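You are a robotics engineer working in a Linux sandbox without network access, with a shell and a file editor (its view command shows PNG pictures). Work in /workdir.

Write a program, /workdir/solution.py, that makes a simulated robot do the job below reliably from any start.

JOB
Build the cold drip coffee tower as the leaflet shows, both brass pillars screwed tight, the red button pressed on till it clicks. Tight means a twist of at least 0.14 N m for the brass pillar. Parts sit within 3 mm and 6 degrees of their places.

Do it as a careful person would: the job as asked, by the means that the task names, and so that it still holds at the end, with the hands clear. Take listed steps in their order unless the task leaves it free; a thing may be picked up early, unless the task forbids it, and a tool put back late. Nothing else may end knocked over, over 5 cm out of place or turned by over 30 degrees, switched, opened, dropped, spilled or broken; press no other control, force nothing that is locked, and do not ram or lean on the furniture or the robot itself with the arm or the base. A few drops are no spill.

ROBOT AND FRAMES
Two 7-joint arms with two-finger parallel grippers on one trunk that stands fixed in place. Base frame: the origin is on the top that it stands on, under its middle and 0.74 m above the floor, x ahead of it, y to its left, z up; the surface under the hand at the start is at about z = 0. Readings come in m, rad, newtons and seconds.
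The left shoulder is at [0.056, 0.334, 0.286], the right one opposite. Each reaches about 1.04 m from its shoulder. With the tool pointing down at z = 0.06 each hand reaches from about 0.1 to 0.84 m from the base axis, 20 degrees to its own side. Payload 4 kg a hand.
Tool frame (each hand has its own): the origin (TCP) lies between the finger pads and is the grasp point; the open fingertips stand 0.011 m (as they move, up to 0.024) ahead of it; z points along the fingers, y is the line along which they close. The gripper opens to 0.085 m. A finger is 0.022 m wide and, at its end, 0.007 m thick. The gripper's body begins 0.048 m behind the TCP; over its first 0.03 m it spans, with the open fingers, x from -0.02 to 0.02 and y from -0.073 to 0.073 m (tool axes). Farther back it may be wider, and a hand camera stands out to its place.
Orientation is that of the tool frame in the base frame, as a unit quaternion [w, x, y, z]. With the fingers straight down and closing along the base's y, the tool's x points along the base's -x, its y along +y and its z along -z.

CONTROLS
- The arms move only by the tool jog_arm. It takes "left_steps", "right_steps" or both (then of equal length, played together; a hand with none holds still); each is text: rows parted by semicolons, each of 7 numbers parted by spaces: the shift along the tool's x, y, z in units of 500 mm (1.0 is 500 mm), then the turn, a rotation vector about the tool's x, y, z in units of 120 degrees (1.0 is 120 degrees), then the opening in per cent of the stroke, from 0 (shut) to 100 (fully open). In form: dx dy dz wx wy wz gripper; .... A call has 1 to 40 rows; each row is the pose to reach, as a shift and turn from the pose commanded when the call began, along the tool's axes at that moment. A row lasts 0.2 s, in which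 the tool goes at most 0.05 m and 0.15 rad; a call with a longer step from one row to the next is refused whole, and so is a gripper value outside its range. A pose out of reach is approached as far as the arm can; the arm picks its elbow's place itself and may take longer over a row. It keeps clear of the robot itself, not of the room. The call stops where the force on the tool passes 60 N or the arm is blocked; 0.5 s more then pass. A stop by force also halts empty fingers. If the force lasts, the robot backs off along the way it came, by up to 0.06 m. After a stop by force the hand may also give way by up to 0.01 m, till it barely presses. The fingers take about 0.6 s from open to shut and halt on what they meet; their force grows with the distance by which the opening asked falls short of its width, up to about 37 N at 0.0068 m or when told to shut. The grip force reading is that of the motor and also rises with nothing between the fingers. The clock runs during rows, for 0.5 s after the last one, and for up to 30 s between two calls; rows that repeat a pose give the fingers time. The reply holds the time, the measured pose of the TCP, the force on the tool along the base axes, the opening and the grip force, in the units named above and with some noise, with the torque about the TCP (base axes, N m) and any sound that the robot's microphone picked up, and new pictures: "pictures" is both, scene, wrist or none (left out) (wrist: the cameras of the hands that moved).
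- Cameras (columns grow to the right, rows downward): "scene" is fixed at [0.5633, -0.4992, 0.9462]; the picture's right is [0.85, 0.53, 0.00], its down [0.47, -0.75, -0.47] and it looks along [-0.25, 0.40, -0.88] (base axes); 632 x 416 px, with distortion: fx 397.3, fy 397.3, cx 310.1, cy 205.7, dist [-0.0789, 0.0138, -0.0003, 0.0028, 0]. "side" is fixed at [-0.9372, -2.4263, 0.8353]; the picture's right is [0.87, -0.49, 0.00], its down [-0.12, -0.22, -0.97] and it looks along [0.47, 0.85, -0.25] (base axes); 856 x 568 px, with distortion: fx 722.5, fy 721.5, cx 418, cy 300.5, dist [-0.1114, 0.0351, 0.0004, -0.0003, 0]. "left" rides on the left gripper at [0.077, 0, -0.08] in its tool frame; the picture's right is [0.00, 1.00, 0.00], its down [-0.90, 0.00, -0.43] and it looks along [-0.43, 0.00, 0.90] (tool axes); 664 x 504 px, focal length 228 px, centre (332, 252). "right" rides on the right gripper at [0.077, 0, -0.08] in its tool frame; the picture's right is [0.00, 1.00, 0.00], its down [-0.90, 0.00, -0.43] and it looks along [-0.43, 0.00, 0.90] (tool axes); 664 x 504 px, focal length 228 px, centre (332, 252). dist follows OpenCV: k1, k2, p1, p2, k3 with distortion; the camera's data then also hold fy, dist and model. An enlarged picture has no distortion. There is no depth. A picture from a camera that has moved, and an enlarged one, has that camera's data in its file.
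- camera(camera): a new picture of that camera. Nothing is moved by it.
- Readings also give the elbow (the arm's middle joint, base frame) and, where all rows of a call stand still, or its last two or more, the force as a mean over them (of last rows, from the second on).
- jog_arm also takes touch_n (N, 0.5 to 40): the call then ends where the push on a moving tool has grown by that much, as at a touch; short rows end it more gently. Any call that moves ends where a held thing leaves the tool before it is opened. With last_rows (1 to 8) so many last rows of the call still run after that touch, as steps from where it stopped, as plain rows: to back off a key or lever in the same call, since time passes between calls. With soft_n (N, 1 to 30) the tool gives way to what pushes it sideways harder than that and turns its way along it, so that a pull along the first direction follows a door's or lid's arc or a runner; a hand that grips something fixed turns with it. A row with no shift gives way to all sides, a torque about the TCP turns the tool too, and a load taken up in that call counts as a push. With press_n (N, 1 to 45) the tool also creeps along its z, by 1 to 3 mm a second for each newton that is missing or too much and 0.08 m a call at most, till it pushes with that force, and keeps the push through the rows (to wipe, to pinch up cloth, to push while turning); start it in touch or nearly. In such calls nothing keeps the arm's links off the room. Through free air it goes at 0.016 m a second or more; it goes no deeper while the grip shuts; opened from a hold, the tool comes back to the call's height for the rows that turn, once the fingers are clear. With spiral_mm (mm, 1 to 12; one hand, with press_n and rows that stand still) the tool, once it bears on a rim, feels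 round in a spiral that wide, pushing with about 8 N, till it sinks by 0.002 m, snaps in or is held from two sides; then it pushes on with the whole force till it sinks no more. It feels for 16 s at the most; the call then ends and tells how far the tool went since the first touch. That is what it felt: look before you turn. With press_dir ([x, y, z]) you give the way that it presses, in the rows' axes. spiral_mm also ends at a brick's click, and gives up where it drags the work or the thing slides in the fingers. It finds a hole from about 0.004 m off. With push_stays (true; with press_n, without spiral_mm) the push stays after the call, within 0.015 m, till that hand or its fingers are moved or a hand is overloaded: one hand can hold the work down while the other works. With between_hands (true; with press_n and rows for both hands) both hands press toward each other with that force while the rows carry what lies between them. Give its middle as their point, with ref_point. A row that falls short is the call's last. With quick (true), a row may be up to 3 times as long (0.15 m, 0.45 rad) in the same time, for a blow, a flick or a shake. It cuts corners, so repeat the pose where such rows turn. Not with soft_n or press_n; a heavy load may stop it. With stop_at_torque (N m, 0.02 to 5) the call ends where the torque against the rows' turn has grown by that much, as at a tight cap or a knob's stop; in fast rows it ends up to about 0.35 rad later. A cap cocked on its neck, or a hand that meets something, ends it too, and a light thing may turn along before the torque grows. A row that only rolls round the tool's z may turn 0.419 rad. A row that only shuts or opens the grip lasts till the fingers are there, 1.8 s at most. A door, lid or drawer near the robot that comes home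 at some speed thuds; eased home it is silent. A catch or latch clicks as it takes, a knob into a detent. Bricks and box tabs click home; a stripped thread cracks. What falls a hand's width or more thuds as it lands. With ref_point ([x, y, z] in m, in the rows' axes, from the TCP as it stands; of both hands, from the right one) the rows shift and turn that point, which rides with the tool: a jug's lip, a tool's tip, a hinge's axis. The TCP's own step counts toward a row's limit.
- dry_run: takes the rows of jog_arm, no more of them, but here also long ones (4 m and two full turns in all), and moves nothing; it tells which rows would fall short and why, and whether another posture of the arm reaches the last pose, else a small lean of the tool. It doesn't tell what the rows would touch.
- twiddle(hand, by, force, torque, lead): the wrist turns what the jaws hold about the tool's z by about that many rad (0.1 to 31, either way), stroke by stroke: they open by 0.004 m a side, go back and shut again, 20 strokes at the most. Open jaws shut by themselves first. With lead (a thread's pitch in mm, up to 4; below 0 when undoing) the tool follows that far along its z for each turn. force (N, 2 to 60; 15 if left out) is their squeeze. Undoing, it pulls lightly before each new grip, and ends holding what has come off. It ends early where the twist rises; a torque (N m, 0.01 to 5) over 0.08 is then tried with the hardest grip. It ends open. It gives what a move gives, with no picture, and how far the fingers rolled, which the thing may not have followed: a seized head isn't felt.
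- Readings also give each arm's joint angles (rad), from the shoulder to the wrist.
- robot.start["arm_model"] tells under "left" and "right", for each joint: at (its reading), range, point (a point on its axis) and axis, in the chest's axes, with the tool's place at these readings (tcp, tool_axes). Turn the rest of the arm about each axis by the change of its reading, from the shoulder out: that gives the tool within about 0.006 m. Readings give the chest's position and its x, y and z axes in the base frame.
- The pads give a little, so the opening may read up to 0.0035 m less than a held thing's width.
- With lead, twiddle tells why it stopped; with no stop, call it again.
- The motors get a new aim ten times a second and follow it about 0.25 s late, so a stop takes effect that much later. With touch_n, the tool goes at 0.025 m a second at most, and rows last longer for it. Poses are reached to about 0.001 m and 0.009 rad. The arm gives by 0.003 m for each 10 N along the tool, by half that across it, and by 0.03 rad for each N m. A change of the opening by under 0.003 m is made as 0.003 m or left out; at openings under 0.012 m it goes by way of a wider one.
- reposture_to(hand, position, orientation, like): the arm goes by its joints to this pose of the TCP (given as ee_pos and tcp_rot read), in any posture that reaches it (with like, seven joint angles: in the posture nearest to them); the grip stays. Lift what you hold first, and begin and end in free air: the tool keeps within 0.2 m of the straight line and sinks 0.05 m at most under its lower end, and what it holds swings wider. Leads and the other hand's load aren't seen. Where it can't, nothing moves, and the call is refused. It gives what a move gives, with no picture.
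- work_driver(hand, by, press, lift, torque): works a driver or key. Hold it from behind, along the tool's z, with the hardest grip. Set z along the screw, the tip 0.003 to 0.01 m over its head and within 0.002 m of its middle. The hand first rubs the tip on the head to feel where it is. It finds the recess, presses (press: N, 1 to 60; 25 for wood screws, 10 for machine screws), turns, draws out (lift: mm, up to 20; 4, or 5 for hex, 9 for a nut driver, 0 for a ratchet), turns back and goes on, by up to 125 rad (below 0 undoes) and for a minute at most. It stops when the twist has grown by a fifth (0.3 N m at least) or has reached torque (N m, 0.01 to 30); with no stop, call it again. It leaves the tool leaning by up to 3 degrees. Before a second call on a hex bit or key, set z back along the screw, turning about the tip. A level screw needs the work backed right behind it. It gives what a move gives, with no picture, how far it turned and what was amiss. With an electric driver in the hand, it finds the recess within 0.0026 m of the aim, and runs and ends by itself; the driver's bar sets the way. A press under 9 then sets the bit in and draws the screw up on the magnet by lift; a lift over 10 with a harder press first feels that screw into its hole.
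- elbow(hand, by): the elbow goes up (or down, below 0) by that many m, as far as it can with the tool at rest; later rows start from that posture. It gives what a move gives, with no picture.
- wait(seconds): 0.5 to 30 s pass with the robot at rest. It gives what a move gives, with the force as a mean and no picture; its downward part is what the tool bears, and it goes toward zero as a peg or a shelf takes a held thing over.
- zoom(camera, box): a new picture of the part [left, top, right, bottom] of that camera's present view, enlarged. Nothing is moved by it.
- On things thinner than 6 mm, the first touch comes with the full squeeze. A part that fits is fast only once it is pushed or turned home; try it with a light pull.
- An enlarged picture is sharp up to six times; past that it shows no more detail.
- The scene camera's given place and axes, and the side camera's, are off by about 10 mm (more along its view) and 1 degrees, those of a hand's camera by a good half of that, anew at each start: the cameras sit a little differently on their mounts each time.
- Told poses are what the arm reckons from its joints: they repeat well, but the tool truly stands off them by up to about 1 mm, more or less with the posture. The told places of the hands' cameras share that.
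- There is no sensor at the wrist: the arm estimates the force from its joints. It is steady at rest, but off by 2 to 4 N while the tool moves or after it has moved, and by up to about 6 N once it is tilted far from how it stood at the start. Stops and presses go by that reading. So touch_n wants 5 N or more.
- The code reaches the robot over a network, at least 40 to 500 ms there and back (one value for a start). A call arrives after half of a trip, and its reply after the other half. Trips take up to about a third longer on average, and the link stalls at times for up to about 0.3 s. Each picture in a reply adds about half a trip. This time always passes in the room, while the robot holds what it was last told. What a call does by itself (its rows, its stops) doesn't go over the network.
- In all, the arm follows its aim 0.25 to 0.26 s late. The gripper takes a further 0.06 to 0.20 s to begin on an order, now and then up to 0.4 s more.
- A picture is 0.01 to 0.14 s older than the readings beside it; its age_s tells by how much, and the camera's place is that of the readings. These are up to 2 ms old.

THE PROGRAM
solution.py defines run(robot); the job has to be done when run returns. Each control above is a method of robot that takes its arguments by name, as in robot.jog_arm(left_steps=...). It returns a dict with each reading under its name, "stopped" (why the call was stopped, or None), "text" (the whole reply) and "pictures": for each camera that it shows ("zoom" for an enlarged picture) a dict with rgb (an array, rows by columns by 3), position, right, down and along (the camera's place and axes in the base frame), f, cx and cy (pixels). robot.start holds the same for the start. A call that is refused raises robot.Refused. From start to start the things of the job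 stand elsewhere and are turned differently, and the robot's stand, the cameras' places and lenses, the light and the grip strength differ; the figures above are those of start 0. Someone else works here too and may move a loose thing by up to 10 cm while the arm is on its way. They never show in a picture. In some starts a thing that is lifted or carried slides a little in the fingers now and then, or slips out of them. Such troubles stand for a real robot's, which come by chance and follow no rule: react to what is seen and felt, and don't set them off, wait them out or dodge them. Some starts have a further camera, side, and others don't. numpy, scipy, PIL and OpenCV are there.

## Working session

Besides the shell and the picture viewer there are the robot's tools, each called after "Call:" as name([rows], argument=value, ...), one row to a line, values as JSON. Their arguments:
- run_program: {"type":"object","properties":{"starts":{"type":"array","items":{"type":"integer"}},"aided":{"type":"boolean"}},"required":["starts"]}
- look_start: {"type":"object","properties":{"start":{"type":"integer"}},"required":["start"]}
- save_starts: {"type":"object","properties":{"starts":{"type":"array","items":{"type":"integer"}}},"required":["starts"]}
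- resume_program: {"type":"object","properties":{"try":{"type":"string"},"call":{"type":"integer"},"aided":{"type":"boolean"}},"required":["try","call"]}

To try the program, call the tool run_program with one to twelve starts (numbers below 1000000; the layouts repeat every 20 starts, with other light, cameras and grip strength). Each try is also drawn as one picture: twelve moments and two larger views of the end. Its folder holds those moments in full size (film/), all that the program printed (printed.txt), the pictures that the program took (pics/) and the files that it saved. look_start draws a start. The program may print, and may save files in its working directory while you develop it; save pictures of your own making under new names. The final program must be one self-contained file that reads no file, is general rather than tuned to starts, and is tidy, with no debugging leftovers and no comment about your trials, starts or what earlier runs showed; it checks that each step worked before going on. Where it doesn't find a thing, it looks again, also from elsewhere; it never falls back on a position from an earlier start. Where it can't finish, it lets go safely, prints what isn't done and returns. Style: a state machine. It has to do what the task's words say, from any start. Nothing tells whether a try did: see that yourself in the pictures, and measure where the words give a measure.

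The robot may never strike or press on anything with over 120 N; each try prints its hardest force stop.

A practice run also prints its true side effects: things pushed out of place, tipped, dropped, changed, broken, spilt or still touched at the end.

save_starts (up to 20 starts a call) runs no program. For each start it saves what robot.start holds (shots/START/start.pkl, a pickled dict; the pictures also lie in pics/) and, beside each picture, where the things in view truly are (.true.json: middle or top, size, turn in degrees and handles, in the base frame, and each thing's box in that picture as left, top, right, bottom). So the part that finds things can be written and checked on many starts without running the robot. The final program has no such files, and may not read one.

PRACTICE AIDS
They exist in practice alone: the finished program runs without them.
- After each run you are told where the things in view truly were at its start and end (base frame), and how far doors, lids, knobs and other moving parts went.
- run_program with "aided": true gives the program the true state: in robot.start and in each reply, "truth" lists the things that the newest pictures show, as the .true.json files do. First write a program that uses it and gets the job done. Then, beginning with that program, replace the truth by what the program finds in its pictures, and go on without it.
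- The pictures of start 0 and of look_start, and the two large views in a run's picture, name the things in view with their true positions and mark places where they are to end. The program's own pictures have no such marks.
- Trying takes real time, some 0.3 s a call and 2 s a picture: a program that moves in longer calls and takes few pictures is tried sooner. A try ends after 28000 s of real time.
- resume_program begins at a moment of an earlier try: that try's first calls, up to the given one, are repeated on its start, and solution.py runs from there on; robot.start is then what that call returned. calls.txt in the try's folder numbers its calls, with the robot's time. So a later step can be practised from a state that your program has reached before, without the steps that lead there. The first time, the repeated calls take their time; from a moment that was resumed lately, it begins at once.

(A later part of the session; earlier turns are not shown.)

```bash
cd /workdir; cat src/g_arm.py src/h_room.py
```

```text
# ---------------------------------------------------------------------- arms

ROW_SHIFT, ROW_TURN, ROWS_A_CALL = 0.045, 0.14, 40
PICTURE = np.array([664.0, 504.0])
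LINK_RADIUS = 0.055
TOUCH = 7.0
FELL_SHORT = "it fell short"
TRUNK = np.array([(0, 0, 0.03), (0.04, 0, 0.085), (-0.07, 0, 0.085)] + [(-0.03 * i, 0, 0.1 + 0.1 * i) for i in range(6)])


class Trouble(Exception):
    """Something did not go as it was meant to."""


class Slip(Trouble):
    """The held thing has left the fingers."""


def link_balls(joints):
    """Middles of balls along the upper arm and the forearm, for the joints' points of one or more postures."""
    shares = np.linspace(0, 1, 8)[:, None]
    return np.concatenate([joints[..., a, None, :] * (1 - shares) + joints[..., b, None, :] * shares
                           for a, b in ((1, 3), (3, 5))], axis=-2)


class Arm:
    """One arm with its hand and camera: what it reads, what it holds and how it is moved."""

    def __init__(self, robot, side):
        start = robot.start
        self.robot, self.side, self.outward = robot, side, EY if side == "left" else -EY
        self.chain = Chain(start["arm_model"][side], Pose(start["chest position"], np.transpose(start["chest axes"])))
        self.column = self.chain.shoulder * [1, 1, 0] + UP * np.linspace(0, self.chain.shoulder[2], 8)[:, None]
        self.other, self.load, self.slid, self.mount, self.gain, self.heard = None, None, 0.0, Pose(), 1.0, ""
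        self.camera_offsets = np.zeros((0, 7))
        self.take_in(start)
        self.aim, self.asked = self.pose, FULL_OPENING

    def take_in(self, reply):
        reading = {key[len(self.side) + 1:]: value for key, value in reply.items() if key.startswith(self.side)}
        w, x, y, z = reading["tcp_rot"]
        self.pose = Pose(reading["ee_pos"], Rotation.from_quat([x, y, z, w]).as_matrix())
        self.posture, self.opening = np.array(reading["joint angles"]), reading["grip_width"]
        self.heard += reply.get("heard", "")

    @property
    def held(self):
        """The load, where it is in the room."""
        return self.load.at(self.pose * self.load.pose)

    @property
    def slack(self):
        """The room to leave under the load, should it slide."""
        return max(0.025, GRIPS[self.load.kind].span - self.slid)

    @property
    def holding(self):
        """Whether something keeps the fingers from closing as far as they were asked to."""
        return self.opening > self.asked + 0.8 * MM

    @property
    def joints(self):
        return self.chain.forward(self.posture[None])[0][0]

    def line(self, start, end, step=ROW_SHIFT, posture=None):
        """Poses along a straight move; from a given posture, the hand turns the way that its wrist has room."""
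        swings = [shortest_turn(-UP, pose.axis) for pose in (start, end)]
        first, last = (Pose(R=swing.T @ pose.R @ POINTING_DOWN).yaw for swing, pose in zip(swings, (start, end)))
        swing, change, spin = turn_vector(swings[0]), np.subtract(*map(turn_vector, swings[::-1])), wrap(last - first)
        if posture is not None:
            a, b = (pose.p - self.chain.hand * pose.axis - self.chain.shoulder for pose in (start, end))
            sense = -self.outward[1]
            wrist = posture[6] + sense * (spin - np.arctan2(b[1], b[0]) + np.arctan2(a[1], a[0]))
            spin += sense * (wrap(wrist) - wrist)
        count = int(max(norm(end.p - start.p) / step, (norm(change) + abs(spin)) / ROW_TURN)) + 1
        return [Pose(start.p + share * (end.p - start.p), turn(swing + share * change) @ tool_axes(first + share * spin))
                for share in np.arange(1, count + 1) / count]

    def jog(self, poses, opening=None, **options):
        """Goes through the poses, a row each. Returns why the robot stopped before their end, if it did."""
        self.asked = self.asked if opening is None else float(np.clip(opening, 0, FULL_OPENING))
        for i in range(0, len(poses), ROWS_A_CALL):
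            start, part = self.aim, poses[i:i + ROWS_A_CALL]
            rows = [(*start.local(pose.p) / 0.5, *turn_vector(start.R.T @ pose.R) / np.radians(120),
                     100 * self.asked / FULL_OPENING) for pose in part]
            steps = ";".join(" ".join(f"{number:.6f}" for number in row) for row in rows)
            stop = self.command(self.robot.jog_arm, **{f"{self.side}_steps": steps}, **options)
            if stop and "row's line" in stop:
                self.aim = min(part, key=lambda pose: norm(pose.p - self.pose.p))
                along = unit(part[-1].p - start.p)
                self.aim = self.aim.moved(along * (along @ (self.pose.p - self.aim.p)))
            if stop or "press_n" in options:
                return stop
            off, turned = self.pose.p - part[-1].p, turn_vector(self.pose.R @ part[-1].R.T)
            if norm(off) > 0.008 or norm(turned) > 0.06:
                return FELL_SHORT
            trust = min(0.3 + 2 * norm(part[-1].p - start.p), 0.7)
            self.aim = part[-1].turned(trust * turned).moved(trust * off)
        return None

    def command(self, control, **arguments):
        """Calls one of the robot's controls and goes on from where that leaves the hand."""
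        reply = control(**arguments)
        self.take_in(reply)
        self.aim = self.pose
        if self.load and ("left the tool" in (reply["stopped"] or "") or not self.holding):
            raise Slip(f"the {self.load.kind} slipped out of the fingers")
        return reply["stopped"]

    def travel(self, poses, opening=None, **options):
        """Goes through the poses in free air."""
        stop = self.jog(poses, opening, **options)
        if stop == FELL_SHORT and norm(self.pose.p - poses[-1].p) < 0.025:
            stop = self.jog(self.line(self.aim, poses[-1], 0.015), **options)
        if stop:
            raise Trouble(f"the {self.side} arm stopped: {stop}")

    def go(self, goal, opening=None, step=ROW_SHIFT, **options):
        self.travel(self.line(self.aim, goal, step), opening, **options)

    def settle(self, goal, step=0.02, **options):
        """Goes to a pose nearby, and again while the arm misses it by more than its usual play."""
        for _ in range(4):
            self.go(goal, step=step, **options)
            if norm((goal.p - self.pose.p)[:2]) < 0.8 * MM and norm(turn_vector(self.pose.R.T @ goal.R)) < 0.009:
                break

    def lower(self, height, step=0.002, touch=TOUCH):
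        """Goes straight down until the TCP is at a height. Tells whether the hand met something before."""
        return bool(self.jog(self.line(self.aim, self.aim.lifted(height - self.aim.p[2]), step), touch_n=touch))

    def grip(self, opening):
        self.jog([self.aim], opening)

    def blocks(self):
        """Convex blocks that cover the arm, without its hand."""
        ball = 0.9 * LINK_RADIUS * unit(np.array(list(np.ndindex(3, 3, 3))) - 1.0)
        return [middle + ball for middle in (*self.column, *link_balls(self.joints))]

    def calibrate_camera(self):
        """Learns where the camera sits and how it renders colours. The hand has to be open."""
        pictures = [self.picture(), self.picture(PICTURE * [0.5, 0.75], 2)]
        self.mount, _ = calibrate([View(picture, opening=self.opening) for picture in pictures])
        self.gain = white_balance(View(pictures[0], self.mount, self.opening))

    def picture(self, middle=PICTURE / 2, times=1):
        if times > 1:
            half = PICTURE / 2 / times
            middle = np.clip(middle, half, PICTURE - half)
            box = [float(edge) for edge in (*(middle - half), *(middle + half))]
            picture = self.robot.zoom(camera=self.side, box=box)["pictures"]["zoom"]
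        else:
            picture = self.robot.camera(camera=self.side)["pictures"][self.side]
        return {**picture, "position": self.camera_place(picture["position"])}

    def camera_place(self, told):
        """The camera's told place, less its steady offsets (along the tool's and the base's axes) from the tool's."""
        axes = np.hstack([self.pose.R, np.eye(3)])
        rows = np.vstack([self.camera_offsets, np.column_stack([axes, told - self.pose.apply(HAND_CAMERA.p)])])
        self.camera_offsets = rows
        return told - axes @ np.linalg.lstsq(rows[:, :6], rows[:, 6], rcond=0.05)[0]

    def look(self, point=None, radius=None, load=True):
        """A new view: the whole one, or an enlarged one of a ball round a point. With load, that counts as in the way."""
        if point is None:
            picture = self.picture()
        else:
            seen = (self.pose * HAND_CAMERA * self.mount).local(point)
            depth = max(seen[2], 0.03)
            picture = self.picture(PICTURE / 2 + 228 * seen[:2] / depth, min(6, 1.1 * depth ** 2 / norm(seen) / radius))
        other_hand = self.other.pose.apply(box_corners(*hand_boxes(self.other.opening)))
        trunk = TRUNK[:, None] + box_corners(np.zeros((1, 3)), np.full((1, 3), 0.045))
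        in_the_way = [*self.blocks(), *self.other.blocks(), *other_hand, *trunk]
        view = View(picture, self.mount, self.opening, self.gain, in_the_way)
        return view.masked([self.held.points]) if load and self.load else view


# ------------------------------------------------------------------ planning

TRAVEL_HEIGHT = 0.13
TRAVEL_GAP = 0.015
JOINT_MARGIN = 0.04
HUBS = (0.38, 0.2), (0.45, 0.0), (0.47, 0.33)


class Way(NamedTuple):
    """Rows that the arm can follow, with the pose and the posture in which they leave it."""
    rows: list
    pose: Pose
    posture: np.ndarray


def backward(pose):
    """The shift along the fingers that takes the hand one unit higher."""
    return pose.axis / min(pose.axis[2], -0.5)


class Room:
    """All that one arm has to keep clear of, and the ways between it."""

    def __init__(self, arm, things, walls, alone=False):
        self.arm, self.things, self.walls = arm, things, walls
        other = arm.other
        hand = other.pose.apply([(0, -0.035, -0.01), (0, 0.035, -0.01), (0, -0.04, -0.06), (0, 0.04, -0.06),
                                 (0.06, 0, -0.11), (0.03, 0, -0.16), (0, 0, -0.11), (0, 0, -0.21), (0, 0, -0.26)])
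        self.balls = np.concatenate([TRUNK, other.column, *([] if alone else [link_balls(other.joints), hand])])
        solid = [thing.points for thing in things if thing.kind != "mat"]
        balls = np.concatenate([self.balls, arm.column])
        self.points = np.concatenate([balls, *solid])
        self.radii = LINK_RADIUS * (np.arange(len(self.points)) < len(balls))
        self.tree, self.ball_tree = cKDTree(np.concatenate([[(0, 0, -1)], *solid])), cKDTree(self.balls)
        self._departures = {}

    def gap(self, pose, opening, load=None, floor=-1.0):
        """How far the hand at a pose keeps from all above the floor, but for the table and the mats.

        A load counts too, with the room that it would take if it slid down in the fingers.
        """
        middles, halves = hand_boxes(opening)
        points = pose.local(self.points)
        near = np.all(np.abs(points - (0.025, 0, -0.14)) < (0.11, 0.12, 0.25) + self.radii[:, None], axis=1)
        near &= self.points[:, 2] + self.radii > floor
        beyond = np.abs(points[near].T[:, None] - middles.T[:, :, None]) - halves.T[:, :, None]
        beyond[0, -2:], beyond[1, -2:] = norm(points[near, :2]) - halves[-2:, :1], -1
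        gaps = (np.sqrt(np.sum(np.maximum(beyond, 0) ** 2, axis=0)) + np.minimum(beyond.max(axis=0), 0)).min(axis=0)
        gap = (gaps - self.radii[near]).min(initial=0.03)
        for slide in (0, self.arm.slack) if load else ():
            points = (pose * load.pose).lifted(-slide).local(self.points) - load.shape.middle
            gap = min(gap, (np.maximum(load.shape.outside(points), np.abs(points[:, 2]) - load.shape.middle[2])
                            - self.radii).min())
        return min(gap, (self.walls - hand_corners(pose, opening)[:, :2]).min())

    def headroom(self, pose, opening):
        """How far the hand at a pose keeps above the table and the mats."""
        corners = hand_corners(pose, opening)
        return (corners[:, 2] - support_height(self.things, corners, "hand")).min()

    def links_free(self, postures):
        """Whether the arm's links keep clear of all, for each of the postures."""
        links = link_balls(self.arm.chain.forward(postures)[0])[:, 2:]
        gaps = [self.tree.query(links, distance_upper_bound=0.1)[0], (self.walls - links[..., :2]).min(axis=2),
                links[..., 2], self.ball_tree.query(links)[0] - LINK_RADIUS]
        return np.min(gaps, axis=(0, 2)) > LINK_RADIUS + 0.025

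    def raise_elbow(self):
        """Brings the elbow, which drifts as the arm works, back up as far as there is room."""
        arm = self.arm
        postures = arm.chain.rising(arm.posture)
        free = self.links_free(postures)
        heights = arm.chain.forward(postures)[0][np.cumsum(~free & (np.cumsum(free) > 0)) == 0, 3, 2]
        if heights[-1] > heights[0] + 0.012:
            arm.command(arm.robot.elbow, hand=arm.side, by=float(heights[-1] - heights[0]))

    def reaches(self, pose):
        postures = self.arm.chain.postures(pose)
        return len(postures) and self.links_free(postures).any()

    def extend(self, way, end, opening=None, least=TRAVEL_GAP):
        """The way, led on straight to a pose; None unless the arm has room for that.

        With an opening, the hand too has to keep the least gap, or the one that it sets out with.
        """
        if way is None or norm(end.p - way.pose.p) + norm(end.R - way.pose.R).sum() < 1e-6:
            return way
        chain, leg = self.arm.chain, self.arm.line(way.pose, end, 0.04, way.posture)
        postures = chain.follow(way.posture, leg)
        if postures is None or chain.margin(postures).min() < min(JOINT_MARGIN, chain.margin(way.posture) - 0.005):
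            return None
        if not self.links_free(postures)[2 * (not way.rows):].all():
            return None
        if opening is not None:
            least = min(least, self.least_gap(way.pose, opening))
            if any(self.gap(pose, opening, self.arm.load) <= least for pose in leg):
                return None
        return Way([*way.rows, *way.rows[-1:], *leg], end, postures[-1])

    def least_gap(self, pose, opening):
        """The gap to keep near a pose: the usual one, or what the pose itself leaves."""
        return min(TRAVEL_GAP, self.gap(pose, opening, self.arm.load) - MM)

    def travel_height(self, pose):
        """The height at which the hand, turned as at a pose, and its load pass over all loose things."""
        load = self.arm.load
        return TRAVEL_HEIGHT + max(0.025, pose.p[2] - load.at(pose * load.pose).bottom if load else 0)

    def departures(self, opening, detour):
        """The ways up from where the hand is, the lowest first; with a detour, they lead on to an open place."""
        if (opening, detour) not in self._departures:
            arm, start = self.arm, self.arm.aim
            here, low = Way([], start, arm.posture), self.travel_height(start)
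            if detour:
                hubs = [Pose(x * EX + y * arm.outward + UP * z, start.R) for z in (low + 0.04, low + 0.16) for x, y in HUBS]
                firsts = [*self.departures(opening, False), here]
                ways = [next(filter(None, (self.extend(way, hub, opening) for way in firsts)), None) for hub in hubs]
            else:
                rises = dict.fromkeys(max(0, height - start.p[2]) for height in (*np.arange(low, 0.46, 0.05), low - 0.025))
                ways = [self.extend(here, start.lifted(rise), opening)
                        or self.extend(here, start.moved(backward(start) * rise), opening) for rise in rises]
            self._departures[opening, detour] = [way for way in ways if way and self.gap(way.pose, opening, arm.load) > MM]
        return self._departures[opening, detour]

    def route(self, goals):
        """The first of the goals to which a way is free, by its number, and the rows that lead there; or None.

        A goal is a pose, the hand's opening on the way, and the poses to which the arm has to go on from there.
        """
        goals = [(i, *goal) for i, goal in enumerate(goals)]
        for first, detour in itertools.product(range(0, len(goals), 6), (False, True)):
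            for i, goal, opening, onward in goals[first:first + 6]:
                least = self.least_gap(goal, opening)
                for way in self.departures(opening, detour):
                    if detour:
                        way = self.extend(way, Pose(way.pose.p, goal.R), opening)
                    height = way and max(way.pose.p[2] * (not detour or way.pose.p[2] > 0.25), self.travel_height(goal))
                    for pose in (goal.lifted(max(0, height - goal.p[2])), goal) if way else ():
                        way = self.extend(way, pose, opening, least)
                    if functools.reduce(self.extend, onward, way):
                        return i, way.rows or [goal]
        return None
```

```bash
cd /workdir; cat src/f_search.py src/i_steps.py src/j_scene.py
```

```text
# ------------------------------------------------------------ finding things

SUPPORTS = "mat", "socket", "ring"
ON_BARS = "coaster", "deck"
BOARD_TILTS = [*(EX * roll for roll in np.radians(np.arange(-40, 41, 10))), *(EY * pitch for pitch in (-0.12, 0.12))]
ROBOT_FEET = np.array([(0.06, 0.33), (0, 0), (0.06, -0.33)])


def nearest_views(views, thing, count):
    """The views that show the thing largest."""
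    views = [view for view in views if view.camera.local(thing.middle)[2] > 0.03 and view.shows(
        view.project(thing.middle), -thing.shape.size / view.pixel_size(thing.middle))]
    return sorted(views, key=lambda view: norm(view.camera.p - thing.middle) / view.f
                  * (1 + view.hides(thing.middle) + ~view.shows(view.project(thing.middle))))[:count]


def likeliest(found):
    """The best of some pairs of a thing and its evidence."""
    return max(found, key=lambda each: each[1], default=(None, 0))


def merit(edges, colour, seen):
    return edges * np.sqrt(np.clip(colour / 0.6, 0, 1)) * np.minimum(seen / 0.55, 1)


def evidence(thing, views, others=(), focus=None):
    """How surely (0 to 1) the views show the thing where it is thought to be, by its edges and colour."""
    edges, colours, seen = 0.0, [], [1e-6]
    for view in views:
        points, _, _, weights = thing.shape.edges(thing.pose.local(view.camera.p))
        whole = weights[norm(points - focus[0]) < focus[1]].sum() if focus else weights.sum()
        points, tangents, weights = seen_edges(view, thing, others, focus)
        if len(points) > 3:
            uv, normals = image_normals(view, thing.pose.apply(points), tangents @ thing.pose.R.T)
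            tensor = view.edge_tensor(max(1, 0.3 * MM / view.pixel_size(thing.middle)))
            edges += edge_response(tensor, uv[None], normals)[0] @ weights / whole
            seen.append(weights.sum() / whole)
        skin = thing.skin(view.camera.p)
        skin = skin[in_sight(view, skin, others) > 0.5]
        if len(skin):
            colours.extend(likeness(sample(view.tones, view.project(skin)[None])[0], COLOURS[thing.kind]))
    return merit(edges / sum(seen), np.mean(colours or [0.3]), max(seen))


def rating(thing, sure, views, others):
    """A thing's evidence, weighed with that of its end toward the camera, which tells how a squat one is turned."""
    shape = thing.shape
    if not views or not shape.round or shape.height > 3 * shape.radius:
        return sure
    end = 2 * shape.middle * (thing.pose.local(views[0].camera.p)[2] > shape.middle[2])
    return (2 * sure + evidence(thing, views[:1], others, (end, 0.965 * shape.radius))) / 3


class Search:
    """Looks in some views for a thing of one kind, among the things that are known already.

    A fallen thing may lie any way up. With a level it rests at that height, else on the table or a mat.
    """

    def __init__(self, kind, views, others, fallen=False, level=None):
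        self.kind, self.shape, self.others, self.fallen, self.level = kind, SHAPES[kind], others, fallen, level
        self.views = [view.masked(mat_rims(others)) for view in views] if fallen else views
        self.step = float(np.clip(0.1 * self.shape.radius + 0.0015, 0.002, 0.012))
        blocks = [block for other in others if other.kind not in SUPPORTS
                  for block in map(other.pose.apply, other.shape.clouds) if block[:, 2].max() > (level or 0) + 3 * MM]
        self.maps = {}
        for view in self.views:
            unexplained = np.float32((view.free == FAR) & (view.depth_before(blocks) == FAR))
            unexplained = cv2.erode(unexplained, np.ones((5, 5)))
            unexplained[[0, -1]], unexplained[:, [0, -1]] = 0, 0
            self.maps[view] = np.uint8(255 * cv2.merge([unexplained, unexplained * likeness(view.tones, COLOURS[kind])]))

    def best(self, low, high):
        """The likeliest thing between two corners of the table, and its evidence."""
        return likeliest(each for each in map(self.near, self._guesses(low, high)) if self._vacant(each[0].middle))

    def _attitudes(self, finely):
        """The ways in which the thing may be turned. The rod stands only where something holds it."""
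        if not self.shape.round:
            spins = np.radians([-3, 0, 3] if self.kind in ("leaflet", "mat") else np.arange(0, 180, 7.5))
            return [turn(UP * spin) @ turn(-EY * np.pi / 3 * (self.kind == "leaflet")) for spin in spins]
        tilts = [] if self.kind == "rod" and self.fallen and not self.level else [(0.0, 1)]
        tilts += [(0.28, 8), (0.52, 12)][:(finely and self.shape.radius > 0.02) * (1 + self.fallen)]
        if self.fallen:
            tilts += [(tilt, 1 + (1 + finely) * int(np.sin(tilt) * 450 * self.shape.size + 8 * (tilt < 3)))
                      for tilt in self.shape.fallen_tilts()]
        return [turn(heading(angle) * tilt) for tilt, count in tilts for angle in 2 * np.pi * np.arange(count) / count]

    def _guesses(self, low, high):
        """The few places where a coarse scan makes the thing likeliest."""
        grid = ground_grid(low, high, self.step)
        colour = np.zeros(grid.shape[:2] + (2,), np.float32)
        for view in self.views:
            for height in (0.2, 0.6):
                uv = view.project(grid + UP * ((self.level or 0.006) + height * self.shape.height))
                colour += sample(self.maps[view], uv) / np.float32(255)
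        colour = cv2.blur(colour[:, :, 1] / (colour[:, :, 0] + 0.5), (3, 3))
        likely = (cv2.dilate(np.uint8(colour > 0.15), np.ones((7, 7))) > 0) & self._vacant(grid)
        scored = []
        for i, j in np.ndindex(*-(-np.array(likely.shape) // 16)):
            tile = np.s_[16 * i:16 * i + 16, 16 * j:16 * j + 16]
            if likely[tile].any():
                scored += [self._scan(axes, grid[tile][likely[tile]], self.step, 3) for axes in self._attitudes(False)]
        guesses = []
        for thing, _ in sorted(scored, key=lambda each: -each[1]):
            if len(guesses) < 4 and all(norm(thing.middle - other.middle) > 4 * self.step for other in guesses):
                guesses.append(thing)
        return guesses

    def near(self, guess):
        """The guess after a finer scan and a fit, and its evidence."""
        near = ground_grid((-3 * self.step,) * 2, (3 * self.step,) * 2, self.step / 2).reshape(-1, 3)
        if self.shape.round:
            attitudes, rests, spins = self._attitudes(True), [guess.pose.R] * (guess.pose.tilt > 0.5), (-8, -4, 4, 8)
        else:
            rests = [turn(UP * guess.pose.yaw) @ turn(tilt) for tilt in BOARD_TILTS] if self.fallen else [guess.pose.R]
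            attitudes, spins = [], (-4, -2, 0, 2, 4)
        attitudes += [turn(UP * spin) @ rest for spin in np.radians(spins) for rest in rests]
        scored = [self._scan(axes, near + guess.middle * [1, 1, 0], self.step / 2, 4) for axes in attitudes]
        found, scored = [], sorted(scored, key=lambda each: 1.6 * self._oddness(each[0]) - each[1])
        for thing in [thing for thing, _ in scored[:2 + 2 * self.fallen]] + [guess] * self.fallen:
            views, free = nearest_views(self.views, thing, 4), self.fallen or self._oddness(thing) > 0
            leeway = leeway_of([self.step / 2, self.step / 2, 0.004 if free else 0.001], 0.1 * free,
                               0.03 * (not self.shape.round))
            seen = fit(thing, views, leeway, self.others)
            sure = evidence(seen, views, self.others) - self._oddness(thing)
            found.append(((seen, sure), rating(seen, sure, views * self.fallen, self.others)))
        return likeliest(found)[0]

    def _oddness(self, thing):
        """What is taken off the evidence for a thing that doesn't stand upright, and more if it is on its head."""
        return (self.shape.round or self.fallen) * (0.03 * (thing.pose.tilt > 0.01) + 0.1 * (thing.pose.tilt > 3))

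    def _scan(self, axes, places, step, view_count):
        """The best of the places (of its middle, seen from above) for the thing turned that way, and its merit."""
        thing = Thing(self.kind, Pose(-axes @ self.shape.middle, axes))
        level = self.level or support_height(self.others, places, self.kind)[:, None]
        shifts = places + UP * (level - thing.bottom)
        centre = shifts.mean(axis=0)
        edges, seen, colour = 0.0, [np.full(len(shifts), 1e-6)], np.zeros((len(shifts), 2))
        for view in nearest_views(self.views, thing.at(thing.pose.moved(centre)), view_count):
            eye = view.camera.p - centre
            points, tangents, _, weights = (some(rows, 90) for rows in self.shape.edges(thing.pose.local(eye)))
            points, skin = thing.pose.apply(points), some(thing.skin(eye), 20)
            normals = image_normals(view, points + centre, tangents @ axes.T)[1]
            uv = view.project(np.concatenate([points, skin]) + shifts[:, None])
            shown = sample(self.maps[view], uv) / np.float32(255)
            weights = shown[:, :len(points), 0] * weights / weights.sum()
            tensor = view.edge_tensor(max(1, 0.5 * step / view.pixel_size(centre)))
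            edges += np.sum(edge_response(tensor, uv[:, :len(points)], normals) * weights, axis=1)
            seen.append(weights.sum(axis=1))
            colour += shown[:, len(points):].sum(axis=1)
        merits = merit(edges / sum(seen), colour[:, 1] / (colour[:, 0] + 1), np.max(seen, axis=0))
        return thing.at(thing.pose.moved(shifts[np.argmax(merits)])), merits.max()

    def _vacant(self, places):
        """Whether the thing's middle can be at each of the places, for all the other things."""
        vacant = np.all(norm(places[..., None, :2] - ROBOT_FEET) > 0.055, axis=-1) | (self.kind in ("leaflet", "mat"))
        for other in self.others:
            if self.level and (other.top < self.level + MM or other.kind == "base"):
                continue
            local = other.pose.local(places)
            if other.kind == self.kind or other.kind not in SUPPORTS and other.pose.tilt < 0.5:
                vacant &= other.shape.outside(local) > min(0.3 * self.shape.radius, 0.02)
            elif other.kind == "leaflet" and self.fallen:
                vacant &= (np.abs(local[..., 1]) > other.shape.bodies[0].half[1] + 0.02) | (local[..., 2] > 0)
        return vacant


def mat_rims(things):
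    """Thin blocks along the edges of the mats."""
    half = SHAPES["mat"].bodies[0].half
    sides = np.array([EX, -EX, EY, -EY])
    rims = box_corners((sides + UP) * half, (1 - np.abs(sides)) * half + 3 * MM * (EX + EY))
    return [mat.pose.apply(rim) for mat in things if mat.kind == "mat" for rim in rims]


def support_height(things, places, kind):
    """The height at which a thing of that kind rests at each of the places."""
    height = np.zeros(len(places))
    for mat in things:
        if mat.kind == "mat" != kind:
            on_it = np.all(np.abs(mat.pose.local(places))[:, :2] < mat.shape.bodies[0].half[:2], axis=1)
            height[on_it] = mat.shape.height + 0.008 * (kind in ON_BARS)
    return height


def table_bounds(views):
    """The corners of the wooden top."""
    grid = ground_grid((-0.06, -0.8), (0.9, 0.9), 0.01)
    wooden, seen = np.zeros((2,) + grid.shape[:2])
    for view in views:
        uv = view.project(grid)
        shown = view.shows(uv) & ~view.hides(grid)
        wooden, seen = wooden + shown * likeness(sample(view.tones, uv), WOOD), seen + shown
    wooden = cv2.morphologyEx(np.uint8(wooden > 0.35 * seen + 0.01), cv2.MORPH_OPEN, np.ones((3, 3))) > 0
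    x, y = grid[wooden.sum(axis=1) > 10, 0, 0], grid[0, wooden.sum(axis=0) > 10, 1]
    return np.array([x.min(), y.min()]), np.array([x.max(), y.max()])


# ------------------------------------------------------------ leaflet's steps

class Grip(NamedTuple):
    """Where a part is taken, in mm: the heights between which the fingers hold it, and its width there.
    They are asked to close by the squeeze more."""
    tips: float
    top: float
    width: float
    squeeze: float = 8

    @property
    def span(self):
        """How far (m) the part can slide in the fingers before it leaves them."""
        return (self.top - self.tips + 3) * MM


GRIPS = {
    "coaster": Grip(3.5, 9, 58), "carafe": Grip(16, 36, 56), "collar": Grip(6, 14, 46, 5), "deck": Grip(-2, 8, 60),
    "pillar": Grip(30, 66, 18), "chamber": Grip(22, 52, 42), "filter": Grip(35, 43, 12), "spreader": Grip(6, 13, 46),
    "finial": Grip(3, 14, 18), "seat": Grip(28, 39, 19.6), "rod": Grip(40, 83, 5.2), "stand": Grip(40, 83, 5.2),
    "tank": Grip(18, 46, 58), "lid": Grip(12, 20, 19.6), "button": Grip(4, 14, 16),
}


class Mate(NamedTuple):
    """The spot that takes a part: on what an earlier step built, where on that (mm) and how far round it to look."""
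    step: str
    x: float
    z: float
    radius: float

    @property
    def focus(self):
        return np.array([self.x, 0, self.z]) * MM, self.radius * MM


class Step(NamedTuple):
    """A part and its mates. In mm: how far below them it ends, over how much of that way it is guided,
    and how far short of its place it stands after a light push. A gate is a mate that it passes on its way."""
    name: str
    kind: str
    mates: tuple
    depth: float
    guided: float
    short: float = 0
    gate: Mate = None


STUDS = Mate("base", -SPAN, 121, 24), Mate("base", SPAN, 121, 24)
PINS = Mate("first pillar", 0, 87, 24), Mate("second pillar", 0, 87, 24)
CHAMBER_RIM = Mate("chamber", 0, 52, 26)
ROD_TIP = Mate("rod", 0, 85, 14)
STEPS = (
    Step("coaster", "coaster", (Mate("base", 0, 20.3, 38),), 2.3, 2.3),
    Step("carafe", "carafe", (Mate("coaster", 0, 9, 32),), 2.8, 2.8),
    Step("collar", "collar", (Mate("carafe", 0, 56, 26),), 6.8, 6.8),
    Step("lower deck", "deck", STUDS, 21, 21),
    Step("first pillar", "pillar", STUDS[:1], 13, 13, 4.5),
    Step("second pillar", "pillar", STUDS[1:], 13, 13, 4.5),
    Step("chamber", "chamber", (Mate("lower deck", 0, 8, 45),), 14, 14),
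    Step("filter", "filter", (CHAMBER_RIM,), 48, 48),
    Step("spreader", "spreader", (CHAMBER_RIM,), 6, 6),
    Step("upper deck", "deck", PINS, 20.2, 20.2),
    Step("first finial", "finial", PINS[:1], 12.2, 12.2),
    Step("second finial", "finial", PINS[1:], 12.2, 12.2),
    Step("seat", "seat", (Mate("upper deck", 0, 8, 45),), 22.2, 22.2),
    Step("rod", "rod", (Mate("seat", 0, 40, 18),), 28.5, 28.5),
    Step("tank", "tank", (Mate("seat", 0, 40, 32),), 13.8, 13.8),
    Step("lid", "lid", (Mate("tank", 0, 46, 33),), 7, 7, gate=ROD_TIP),
    Step("button", "button", (ROD_TIP,), 9, 9, 4.5),
)
LID_BORE = 6 * MM


# ----------------------------------------------------------------- the table

PLAIN, SURE, LIKELY = 0.56, 0.4, 0.25
SEARCH_ORDER = ("leaflet mat mat base deck deck coaster tank collar chamber spreader seat pillar pillar filter "
                "finial finial button lid stand carafe ring").split()


class Scene:
    """What is known of the table: the things that stay, the loose parts and the tower as far as it is built."""

    def __init__(self):
        self.fixed, self.loose, self.tower, self.lost_at = [], [], {}, None
        self.low, self.high = np.array([-0.06, -0.6]), np.array([0.66, 0.62])

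    def things(self, *without):
        return [thing for thing in (*self.fixed, *self.loose, *self.tower.values()) if thing not in without]

    def room(self, arm, *without, alone=False):
        """The room that an arm has; alone, the other arm is thought away."""
        return Room(arm, self.things(*without), self.high + 0.01, alone)

    def off_support(self, thing):
        """Whether a thing rests on something other than what its kind usually has under it."""
        return abs(support_height(self.fixed, thing.middle[None], thing.kind)[0] - thing.bottom) > 3.5 * MM

    def rest(self, thing):
        """Puts a thing that was measured a little off the table, a mat or its bars onto them.

        So too one that was measured farther off, if it stands with nothing else near to rest on.
        """
        part, tilt = thing.kind in GRIPS, thing.pose.tilt
        alone = part and thing.kind not in ON_BARS and tilt < 0.15 and self.clearance(thing, thing.middle[None])[0] > 0
        if tilt < 0.04 or alone:
            thing.pose = upright(thing.pose.p, thing.pose.yaw)
        for kind in (thing.kind, "any") * part:
            off = support_height(self.fixed, thing.middle[None], kind)[0] - thing.bottom
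            if abs(off) < 3.5 * MM or alone:
                thing.pose = thing.pose.lifted(off)

    def clearance(self, part, places, height=0.0):
        """How far the part, at each of the places and seen from above, keeps from all that rises over a height.

        On a mat's edge it has no room at all.
        """
        things = [thing for thing in self.things(part) if thing.top > height]
        solid = [thing.points[:, :2] for thing in things if thing.kind != "mat"]
        room = cKDTree(np.concatenate([ROBOT_FEET, *solid])).query(places[:, :2])[0] - part.shape.size
        for mat in (thing for thing in things if thing.kind == "mat"):
            room[np.abs(mat.shape.outside(mat.pose.local(places))) < part.shape.size + 0.006] = 0
        return room

    def add(self, thing):
        self.rest(thing)
        for socket in [other for other in self.fixed if other.kind == "socket"]:
            if thing.kind == "rod" and thing.pose.tilt < 0.3 and norm(thing.pose.p - socket.pose.p) < 0.025:
                self.fixed.remove(socket)
                thing = Thing("stand", socket.pose)
        if thing.kind == "base":
            self.tower["base"] = thing
        else:
            (self.loose if thing.kind in GRIPS else self.fixed).append(thing)

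    def parts(self, kind):
        """The loose parts of a kind; the stand is the rod in its socket."""
        return [thing for thing in self.loose if kind == ("rod" if thing.kind == "stand" else thing.kind)]

    def take(self, thing):
        """Takes a part off the table and returns it."""
        self.loose.remove(thing)
        if thing.kind != "stand":
            return thing
        self.fixed.append(Thing("socket", thing.pose))
        return Thing("rod", thing.pose)

    def relocate(self, thing, pose):
        """Notes a loose thing's new pose, turned about its axis as little as its shape allows."""
        if thing.shape.round:
            pose = Pose(pose.p, shortest_turn(thing.pose.axis, pose.axis) @ thing.pose.R)
        else:
            pose = pose * upright((0, 0, 0), np.pi * (pose.R[:, 0] @ thing.pose.R[:, 0] < 0))
        thing.pose = pose
        self.rest(thing)

    def around(self, place, radius):
        """The corners of the piece of table round a place."""
        return np.maximum(place[:2] - radius, self.low), np.minimum(place[:2] + radius, self.high)

    @property
    def boards(self):
        return [thing for thing in self.tower.values() if not thing.shape.round]

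    @property
    def platform(self):
        return self.boards[-1]

    @property
    def top(self):
        return max(thing.top for thing in self.tower.values())

    def move_tower(self, thing, pose):
        """Takes the whole tower along with one of its parts, which was seen at a new pose."""
        change = pose * thing.pose.inverse()
        for part in self.tower.values():
            part.pose = change * part.pose

    def spots(self, step):
        """Where the step's mates are."""
        return [self.tower[mate.step].pose.apply(mate.focus[0]) for mate in step.mates]

    def seated(self, step, spots):
        """The pose in which the step's part ends."""
        yaw = np.arctan2(*(spots[-1] - spots[0])[1::-1])
        return upright(np.mean(spots, axis=0) - UP * step.depth * MM, yaw)
```

```bash
cd /workdir; cp -r src /tmp/src_031; cat dev/seg.py; python3 dev/seg.py 031_start122 575 640 | cut -c1-200 | head -70
```

```text
"""seg.py RUN FROM TO: log lines between two call numbers"""
import re,sys
n=0
for l in open(f'/workdir/runs/{sys.argv[1]}/log.txt'):
    m=re.search(r'#(\d+)',l); n=int(m[1]) if m else n
    if int(sys.argv[2])<=n<=int(sys.argv[3]): print(re.sub(r' real\d+ cpu\d+ mb\d+| tool-d\[.*?\]','',l.rstrip()).replace('  ',' ')[:190])
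 fit#576 refind stand[ 314.8 -337.7  8. ] lean[0. 0.] d[0.3 0.2 0. ] ev[0.52]
 near 0.52 stand[ 314.8 -337.7  8.1] lean[0. 0.]
 near 0.53 stand[ 314.8 -337.9  8.3] lean[0. 0.3]
 fit#576 refind stand[ 314.8 -334.8  93.2] lean[ 0. -0.] d[0. 2.9 0.2] ev[0.02]
pick rod right #576 t1347.4
 fit#578 measure_part stand[ 315. -337.6  8. ] lean[0. 0.] d[0.2 0.1 0. ] ev[0.45]
 #580 t1353.0 jog_arm {'touch_n': 12} p[ 315.4 -337.  72.1] F[0.7, -1.6, 1.6] w29.7 g0.0
 grip 5.1
carry rod right #582 t1355.3
 load#583 rod[ 315.1 -337.8  48.2] lean[-0.1 0.1] 0.1:[0.3]
 #584 t1358.2 jog_arm {} p[ 299.5 -303.7 344.2] F[1.2, -3.7, -0.7] w12.9 g0.1 heard: thud GRIPDIP 39.0->0.1
 DROP rod #584 carry row 5 at [ 299.5 -303.7 344.2]
 !! Slip the rod slipped out of the fingers
recover rod right #584 t1358.2
search rod right #586 t1360.0
 TRUTH [((316, -337, 50), 0, -86.0)]
 fit#592 find_anew rod[ 315.6 -337.1  7.9] lean[0. 0.] d[ 0.6 0.5 -0.1] ev[0.15, 0.42]
 search rod 0.21 rod[ 319.6 -361.6  9.7] lean[55.8 12.7] [35s]
 near 0.18 rod[ 319.6 -363.1  9.4] lean[55.7 12.7]
 search rod 0.17 rod[ 218.6 -305.9  7. ] lean[17.4 54.6] [43s]
 near 0.21 rod[ 218.4 -305.8  5.5] lean[17.4 54.5]
 search rod 0.11 rod[ 174.6 -265.1  10.2] lean[51.6 24.9] [31s]
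 #613 t1450.3 elbow {'hand': 'left', 'by': 0.015215177125114998} p[531.4 453.9 309.9] F[2.3, -1.5, -1.1] w85.2 g0.1
 search rod 0.39 rod[265.4 332.3 14. ] lean[-56.8  3.8] [129s]
 near 0.36 rod[264.9 332.6 14. ] lean[-56.6  3.5]
== approach rod right #620 t1485.5
 !! Trouble neither hand can get at it
recover rod right #624 t1526.0
== approach rod right #626 t1528.3
 !! Trouble neither hand can get at it
recover rod right #630 t1569.4
== approach rod right #632 t1571.6
 !! Trouble neither hand can get at it
recover rod right #636 t1611.9
== approach rod right #638 t1614.1
 plan right yaw -3 open 12 q [ 1.09 0.91 -0.62 1.1  0.69 1.12 1.36]
```

```bash
cd /workdir; python3 dev/seg.py 031_start122 675 760 | cut -c1-260 | head -60; cat dev/tail_drop.py; cat /tmp/dropcfg.py
```

```text
 fit#675 refind tank[ 119.4 -220.4  -0. ] lean[0. 0.] d[-0.2 0.6 -0. ] ev[0.79]
 near 0.79 tank[ 119.4 -220.4  -0. ] lean[0. 0.]
 fit#675 refind tank[ 119.8 -220.4  46.1] lean[ 0. -0.] d[0.4 0. 0.1] ev[0.57]
pick tank left #675 t1744.1
 fit#677 measure_part tank[ 119.4 -220.2  0. ] lean[0. 0.] d[-0.  0.2 0. ] ev[0.78]
 #679 t1749.2 jog_arm {'touch_n': 12} p[ 119.8 -220.1  37.4] F[2.1, -0.9, 0.9] w69.6 g0.1
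 grip 57.9
carry tank left #681 t1751.6
 load#682 tank[ 119.2 -220.1  41. ] lean[-0.  0.1] -0.1:[0.67] -0.8:[0.65] -4.9:[0.36] -16.4:[0.15] -25.1:[0.12]
 #683 t1753.6 jog_arm {} p[ 120.4 -220.4 119.1] F[2.3, -2.9, 1.4] w57.9 g33.3 left hand out of reach, approached as far as the arm can: row 2 (row 2: the arm would meet the other arm; short 
 DROP tank #683 carry row 10 at [ 120.4 -220.4 119.1]
 !! Slip the tank slipped out of the fingers
recover tank left #683 t1753.6
 #685 t1755.4 jog_arm {} p[ 120.4 -220.4 119. ] F[2.2, -2.9, 1.9] w69.9 g0.1 left hand out of reach, approached as far as the arm can: row 1 (row 1: the arm would meet the other arm; short b
 !! Trouble the left arm stopped: it fell short
recover tank left #685 t1755.4
 #687 t1756.9 jog_arm {} p[ 120.4 -220.4 119. ] F[2.5, -2.8, 2.2] w69.9 g0.0 left hand out of reach, approached as far as the arm can: row 1 (row 1: the arm would meet the other arm; short b
 !! Trouble the left arm stopped: it fell short
recover tank left #687 t1756.9
 #689 t1758.5 jog_arm {} p[ 120.4 -220.4 119. ] F[2.2, -3.1, 2.0] w69.9 g0.1 left hand out of reach, approached as far as the arm can: row 1 (row 1: the arm would meet the other arm; short b
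 !! Trouble the left arm stopped: it fell short
recover tank left #689 t1758.5
 #691 t1760.2 jog_arm {} p[ 120.4 -220.4 119. ] F[2.1, -2.8, 2.1] w69.9 g0.0 left hand out of reach, approached as far as the arm can: row 1 (row 1: the arm would meet the other arm; short b
 !! Trouble the left arm stopped: it fell short
recover tank left #691 t1760.2
 #693 t1761.7 jog_arm {} p[ 120.4 -220.4 119. ] F[2.3, -2.8, 2.0] w69.9 g0.0 left hand out of reach, approached as far as the arm can: row 1 (row 1: the arm would meet the other arm; short b
 !! Trouble the left arm stopped: it fell short
recover tank left #693 t1761.7
 #695 t1763.3 jog_arm {} p[ 120.4 -220.4 119. ] F[2.4, -3.0, 2.0] w69.9 g0.0 left hand out of reach, approached as far as the arm can: row 1 (row 1: the arm would meet the other arm; short b
 !! Trouble the left arm stopped: it fell short
recover tank left #695 t1763.3
 #697 t1764.9 jog_arm {} p[ 120.4 -220.4 119. ] F[2.2, -3.0, 2.1] w69.9 g0.1 left hand out of reach, approached as far as the arm can: row 1 (row 1: the arm would meet the other arm; short b
 !! Trouble the left arm stopped: it fell short
recover tank left #697 t1764.9
 #699 t1766.5 jog_arm {} p[ 120.4 -220.4 119. ] F[2.3, -2.8, 1.9] w69.9 g0.0 left hand out of reach, approached as far as the arm can: row 1 (row 1: the arm would meet the other arm; short b
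 !! Trouble the left arm stopped: it fell short
recover tank left #699 t1766.5
 #701 t1768.0 jog_arm {} p[ 120.4 -220.4 119. ] F[2.4, -2.8, 2.1] w69.9 g0.1 left hand out of reach, approached as far as the arm can: row 1 (row 1: the arm would meet the other arm; short b
 !! Trouble the left arm stopped: it fell short
recover tank left #701 t1768.0
 #703 t1769.6 jog_arm {} p[ 120.4 -220.4 119. ] F[2.3, -2.9, 2.0] w69.9 g0.1 left hand out of reach, approached as far as the arm can: row 1 (row 1: the arm would meet the other arm; short b
 !! Trouble the left arm stopped: it fell short
recover tank left #703 t1769.6
 #705 t1771.2 jog_arm {} p[ 120.4 -220.4 119. ] F[2.5, -3.2, 2.2] w69.9 g0.0 left hand out of reach, approached as far as the arm can: row 1 (row 1: the arm would meet the other arm; short b
 !! Trouble the left arm stopped: it fell short
recover tank left #705 t1771.2
 #707 t1772.8 jog_arm {} p[ 120.4 -220.4 119. ] F[2.4, -2.8, 2.1] w69.9 g0.2 left hand out of reach, approached as far as the arm can: row 1 (row 1: the arm would meet the other arm; short b
 !! Trouble the left arm stopped: it fell short
recover tank left #707 t1772.8
 #709 t1774.3 jog_arm {} p[ 120.4 -220.4 119. ] F[2.4, -2.7, 1.9] w69.9 g0.0 left hand out of reach, approached as far as the arm can: row 1 (row 1: the arm would meet the other arm; short b
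 !! Trouble the left arm stopped: it fell short
recover tank left #709 t1774.3
 #711 t1775.9 jog_arm {} p[ 120.4 -220.4 119. ] F[2.4, -2.8, 2.3] w69.9 g0.1 left hand out of reach, approached as far as the arm can: row 1 (row 1: the arm would meet the other arm; short b
 !! Trouble the left arm stopped: it fell short
recover tank left #711 t1775.9
 #713 t1777.5 jog_arm {} p[ 120.4 -220.4 119. ] F[2.3, -2.7, 1.9] w69.9 g0.1 left hand out of reach, approached as far as the arm can: row 1 (row 1: the arm would meet the other arm; short b
 !! Trouble the left arm stopped: it fell short
OUTCOME tank FAILED [((119, -220, 64), 0, -158.0)]
finish left #713 t1777.5
 #716 t1789.5 jog_arm {} p[ 120.4 -220.4 119. ] F[2.4, -2.9, 2.2] w85.2 g0.1 left hand out of reach, approached as far as the arm can: row 1 (row 1: the arm would meet the other arm; short b
# ======== dev only: forced drops ========
import random, os
_NAMES={'coaster':'coaster','carafe':'glass carafe','collar':'collar','deck':'deck','finial':'finial','chamber':'chamber','filter':'filter','spreader':'spreader','seat':'seat','rod':'rod','tank':'water tank','lid':'lid','pillar':'brass pillar','button':'button'}
_SKIP={'coaster':['carafe','collar'],'carafe':['collar'],'chamber':['filter','spreader'],'seat':['rod','tank','lid','button'],'rod':['lid','button'],'tank':['lid','button'],'lid':['button']}
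_D=dict(step=None,row=None,state=None,truth=[],dropped=False); _get=Rec.__getattr__
def _getattr(s,n):
    g=_get(s,n)
    def f(**k):
        b=_B[0]; hit=False
        if n=='jog_arm' and b.arm.load and _D['row'] is not None and _D['state'] in('pick','carry') and b.arm.side+'_steps' in k:
            key=b.arm.side+'_steps'; rows=[r.split() for r in k[key].split(';')]
            if isinstance(_D['row'],float) and _D['state']=='carry': _D['row']=int(_D['row']*len(rows))
            if isinstance(_D['row'],int):
                if _D['row']<len(rows):
                    i=_D['row']; rows=(rows+rows[-1:]*2)[:min(40,i+3)]
                    rows=[r if j<i else r[:6]+[str(min(100,(b.arm.opening+.008)/FULL_OPENING*100))] for j,r in enumerate(rows)]
                    k={**k,key:';'.join(' '.join(r) for r in rows)}; hit=True; _D['row']=None; _D['dropped']=True
                else: _D['row']-=len(rows)
        o=g(**k)
        if hit: b.arm.asked=b.arm.opening+.008; o={**o,'stopped':'the held thing left the tool'}; log(f'  DROP {b.step.name} #{s.n} {_D["state"]} row {i} at {_mm(o[b.arm.side+"_ee_pos"])}')
        if o.get('truth') and b.step and n in('zoom','camera'):
            t=[(tuple(np.round(np.array(t['centre'])*1000).astype(int).tolist()),t.get('tilt'),t.get('yaw')) for t in o['truth'] if _NAMES[b.step.kind] in t['name'] and 'centre' in t]
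            if t and t!=_D['truth'] and _D['dropped'] and not b.arm.load: log('  TRUTH',t)
            _D['truth']=t or _D['truth']
        return o
    return f
Rec.__getattr__=_getattr
def _dstate(name):
    g=getattr(Builder,name)
    def f(b):
        global STEPS
        _D['state']=name
        if name=='finish' and b.step and b.step.name not in b.scene.tower:
            log('OUTCOME',b.step.name,'FAILED',_D['truth'])
            if b.step.kind not in('deck','pillar'):
                STEPS=tuple(s for s in STEPS if s is not b.step and s.name not in _SKIP.get(b.step.name,()))
                if b.arm.load:
                    try: b.set_down()
                    except Trouble: b.arm.load=None; b.arm.grip(FULL_OPENING)
                b.tries=-1; b.scene.lost_at=None; b.step=None; _D['step']=None
                return State.CHOOSE
        o=g(b)
        if name=='choose' and b.step is not _D['step']:
            if _D['step']: log('OUTCOME',_D['step'].name,'ok' if _D['dropped'] else 'plain')
            _D.update(step=b.step,dropped=False,truth=[],row=None if random.random()>DROP.get(b.step.kind,DROP['*']) else random.randint(1,6) if random.random()<DROP.get('early',.55) else .85*random.random())
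        return o
    setattr(Builder,name,f)
for _s in State:
    if _s is not State.DONE: _dstate(_s.name.lower())
DROP={'*':0.0,'early':0.0,'carafe':.7,'collar':.3,'pillar':.2,'chamber':.6,'filter':.9,'spreader':.3,'seat':.2,'rod':.6,'tank':.6,'lid':.7,'button':.9}
```

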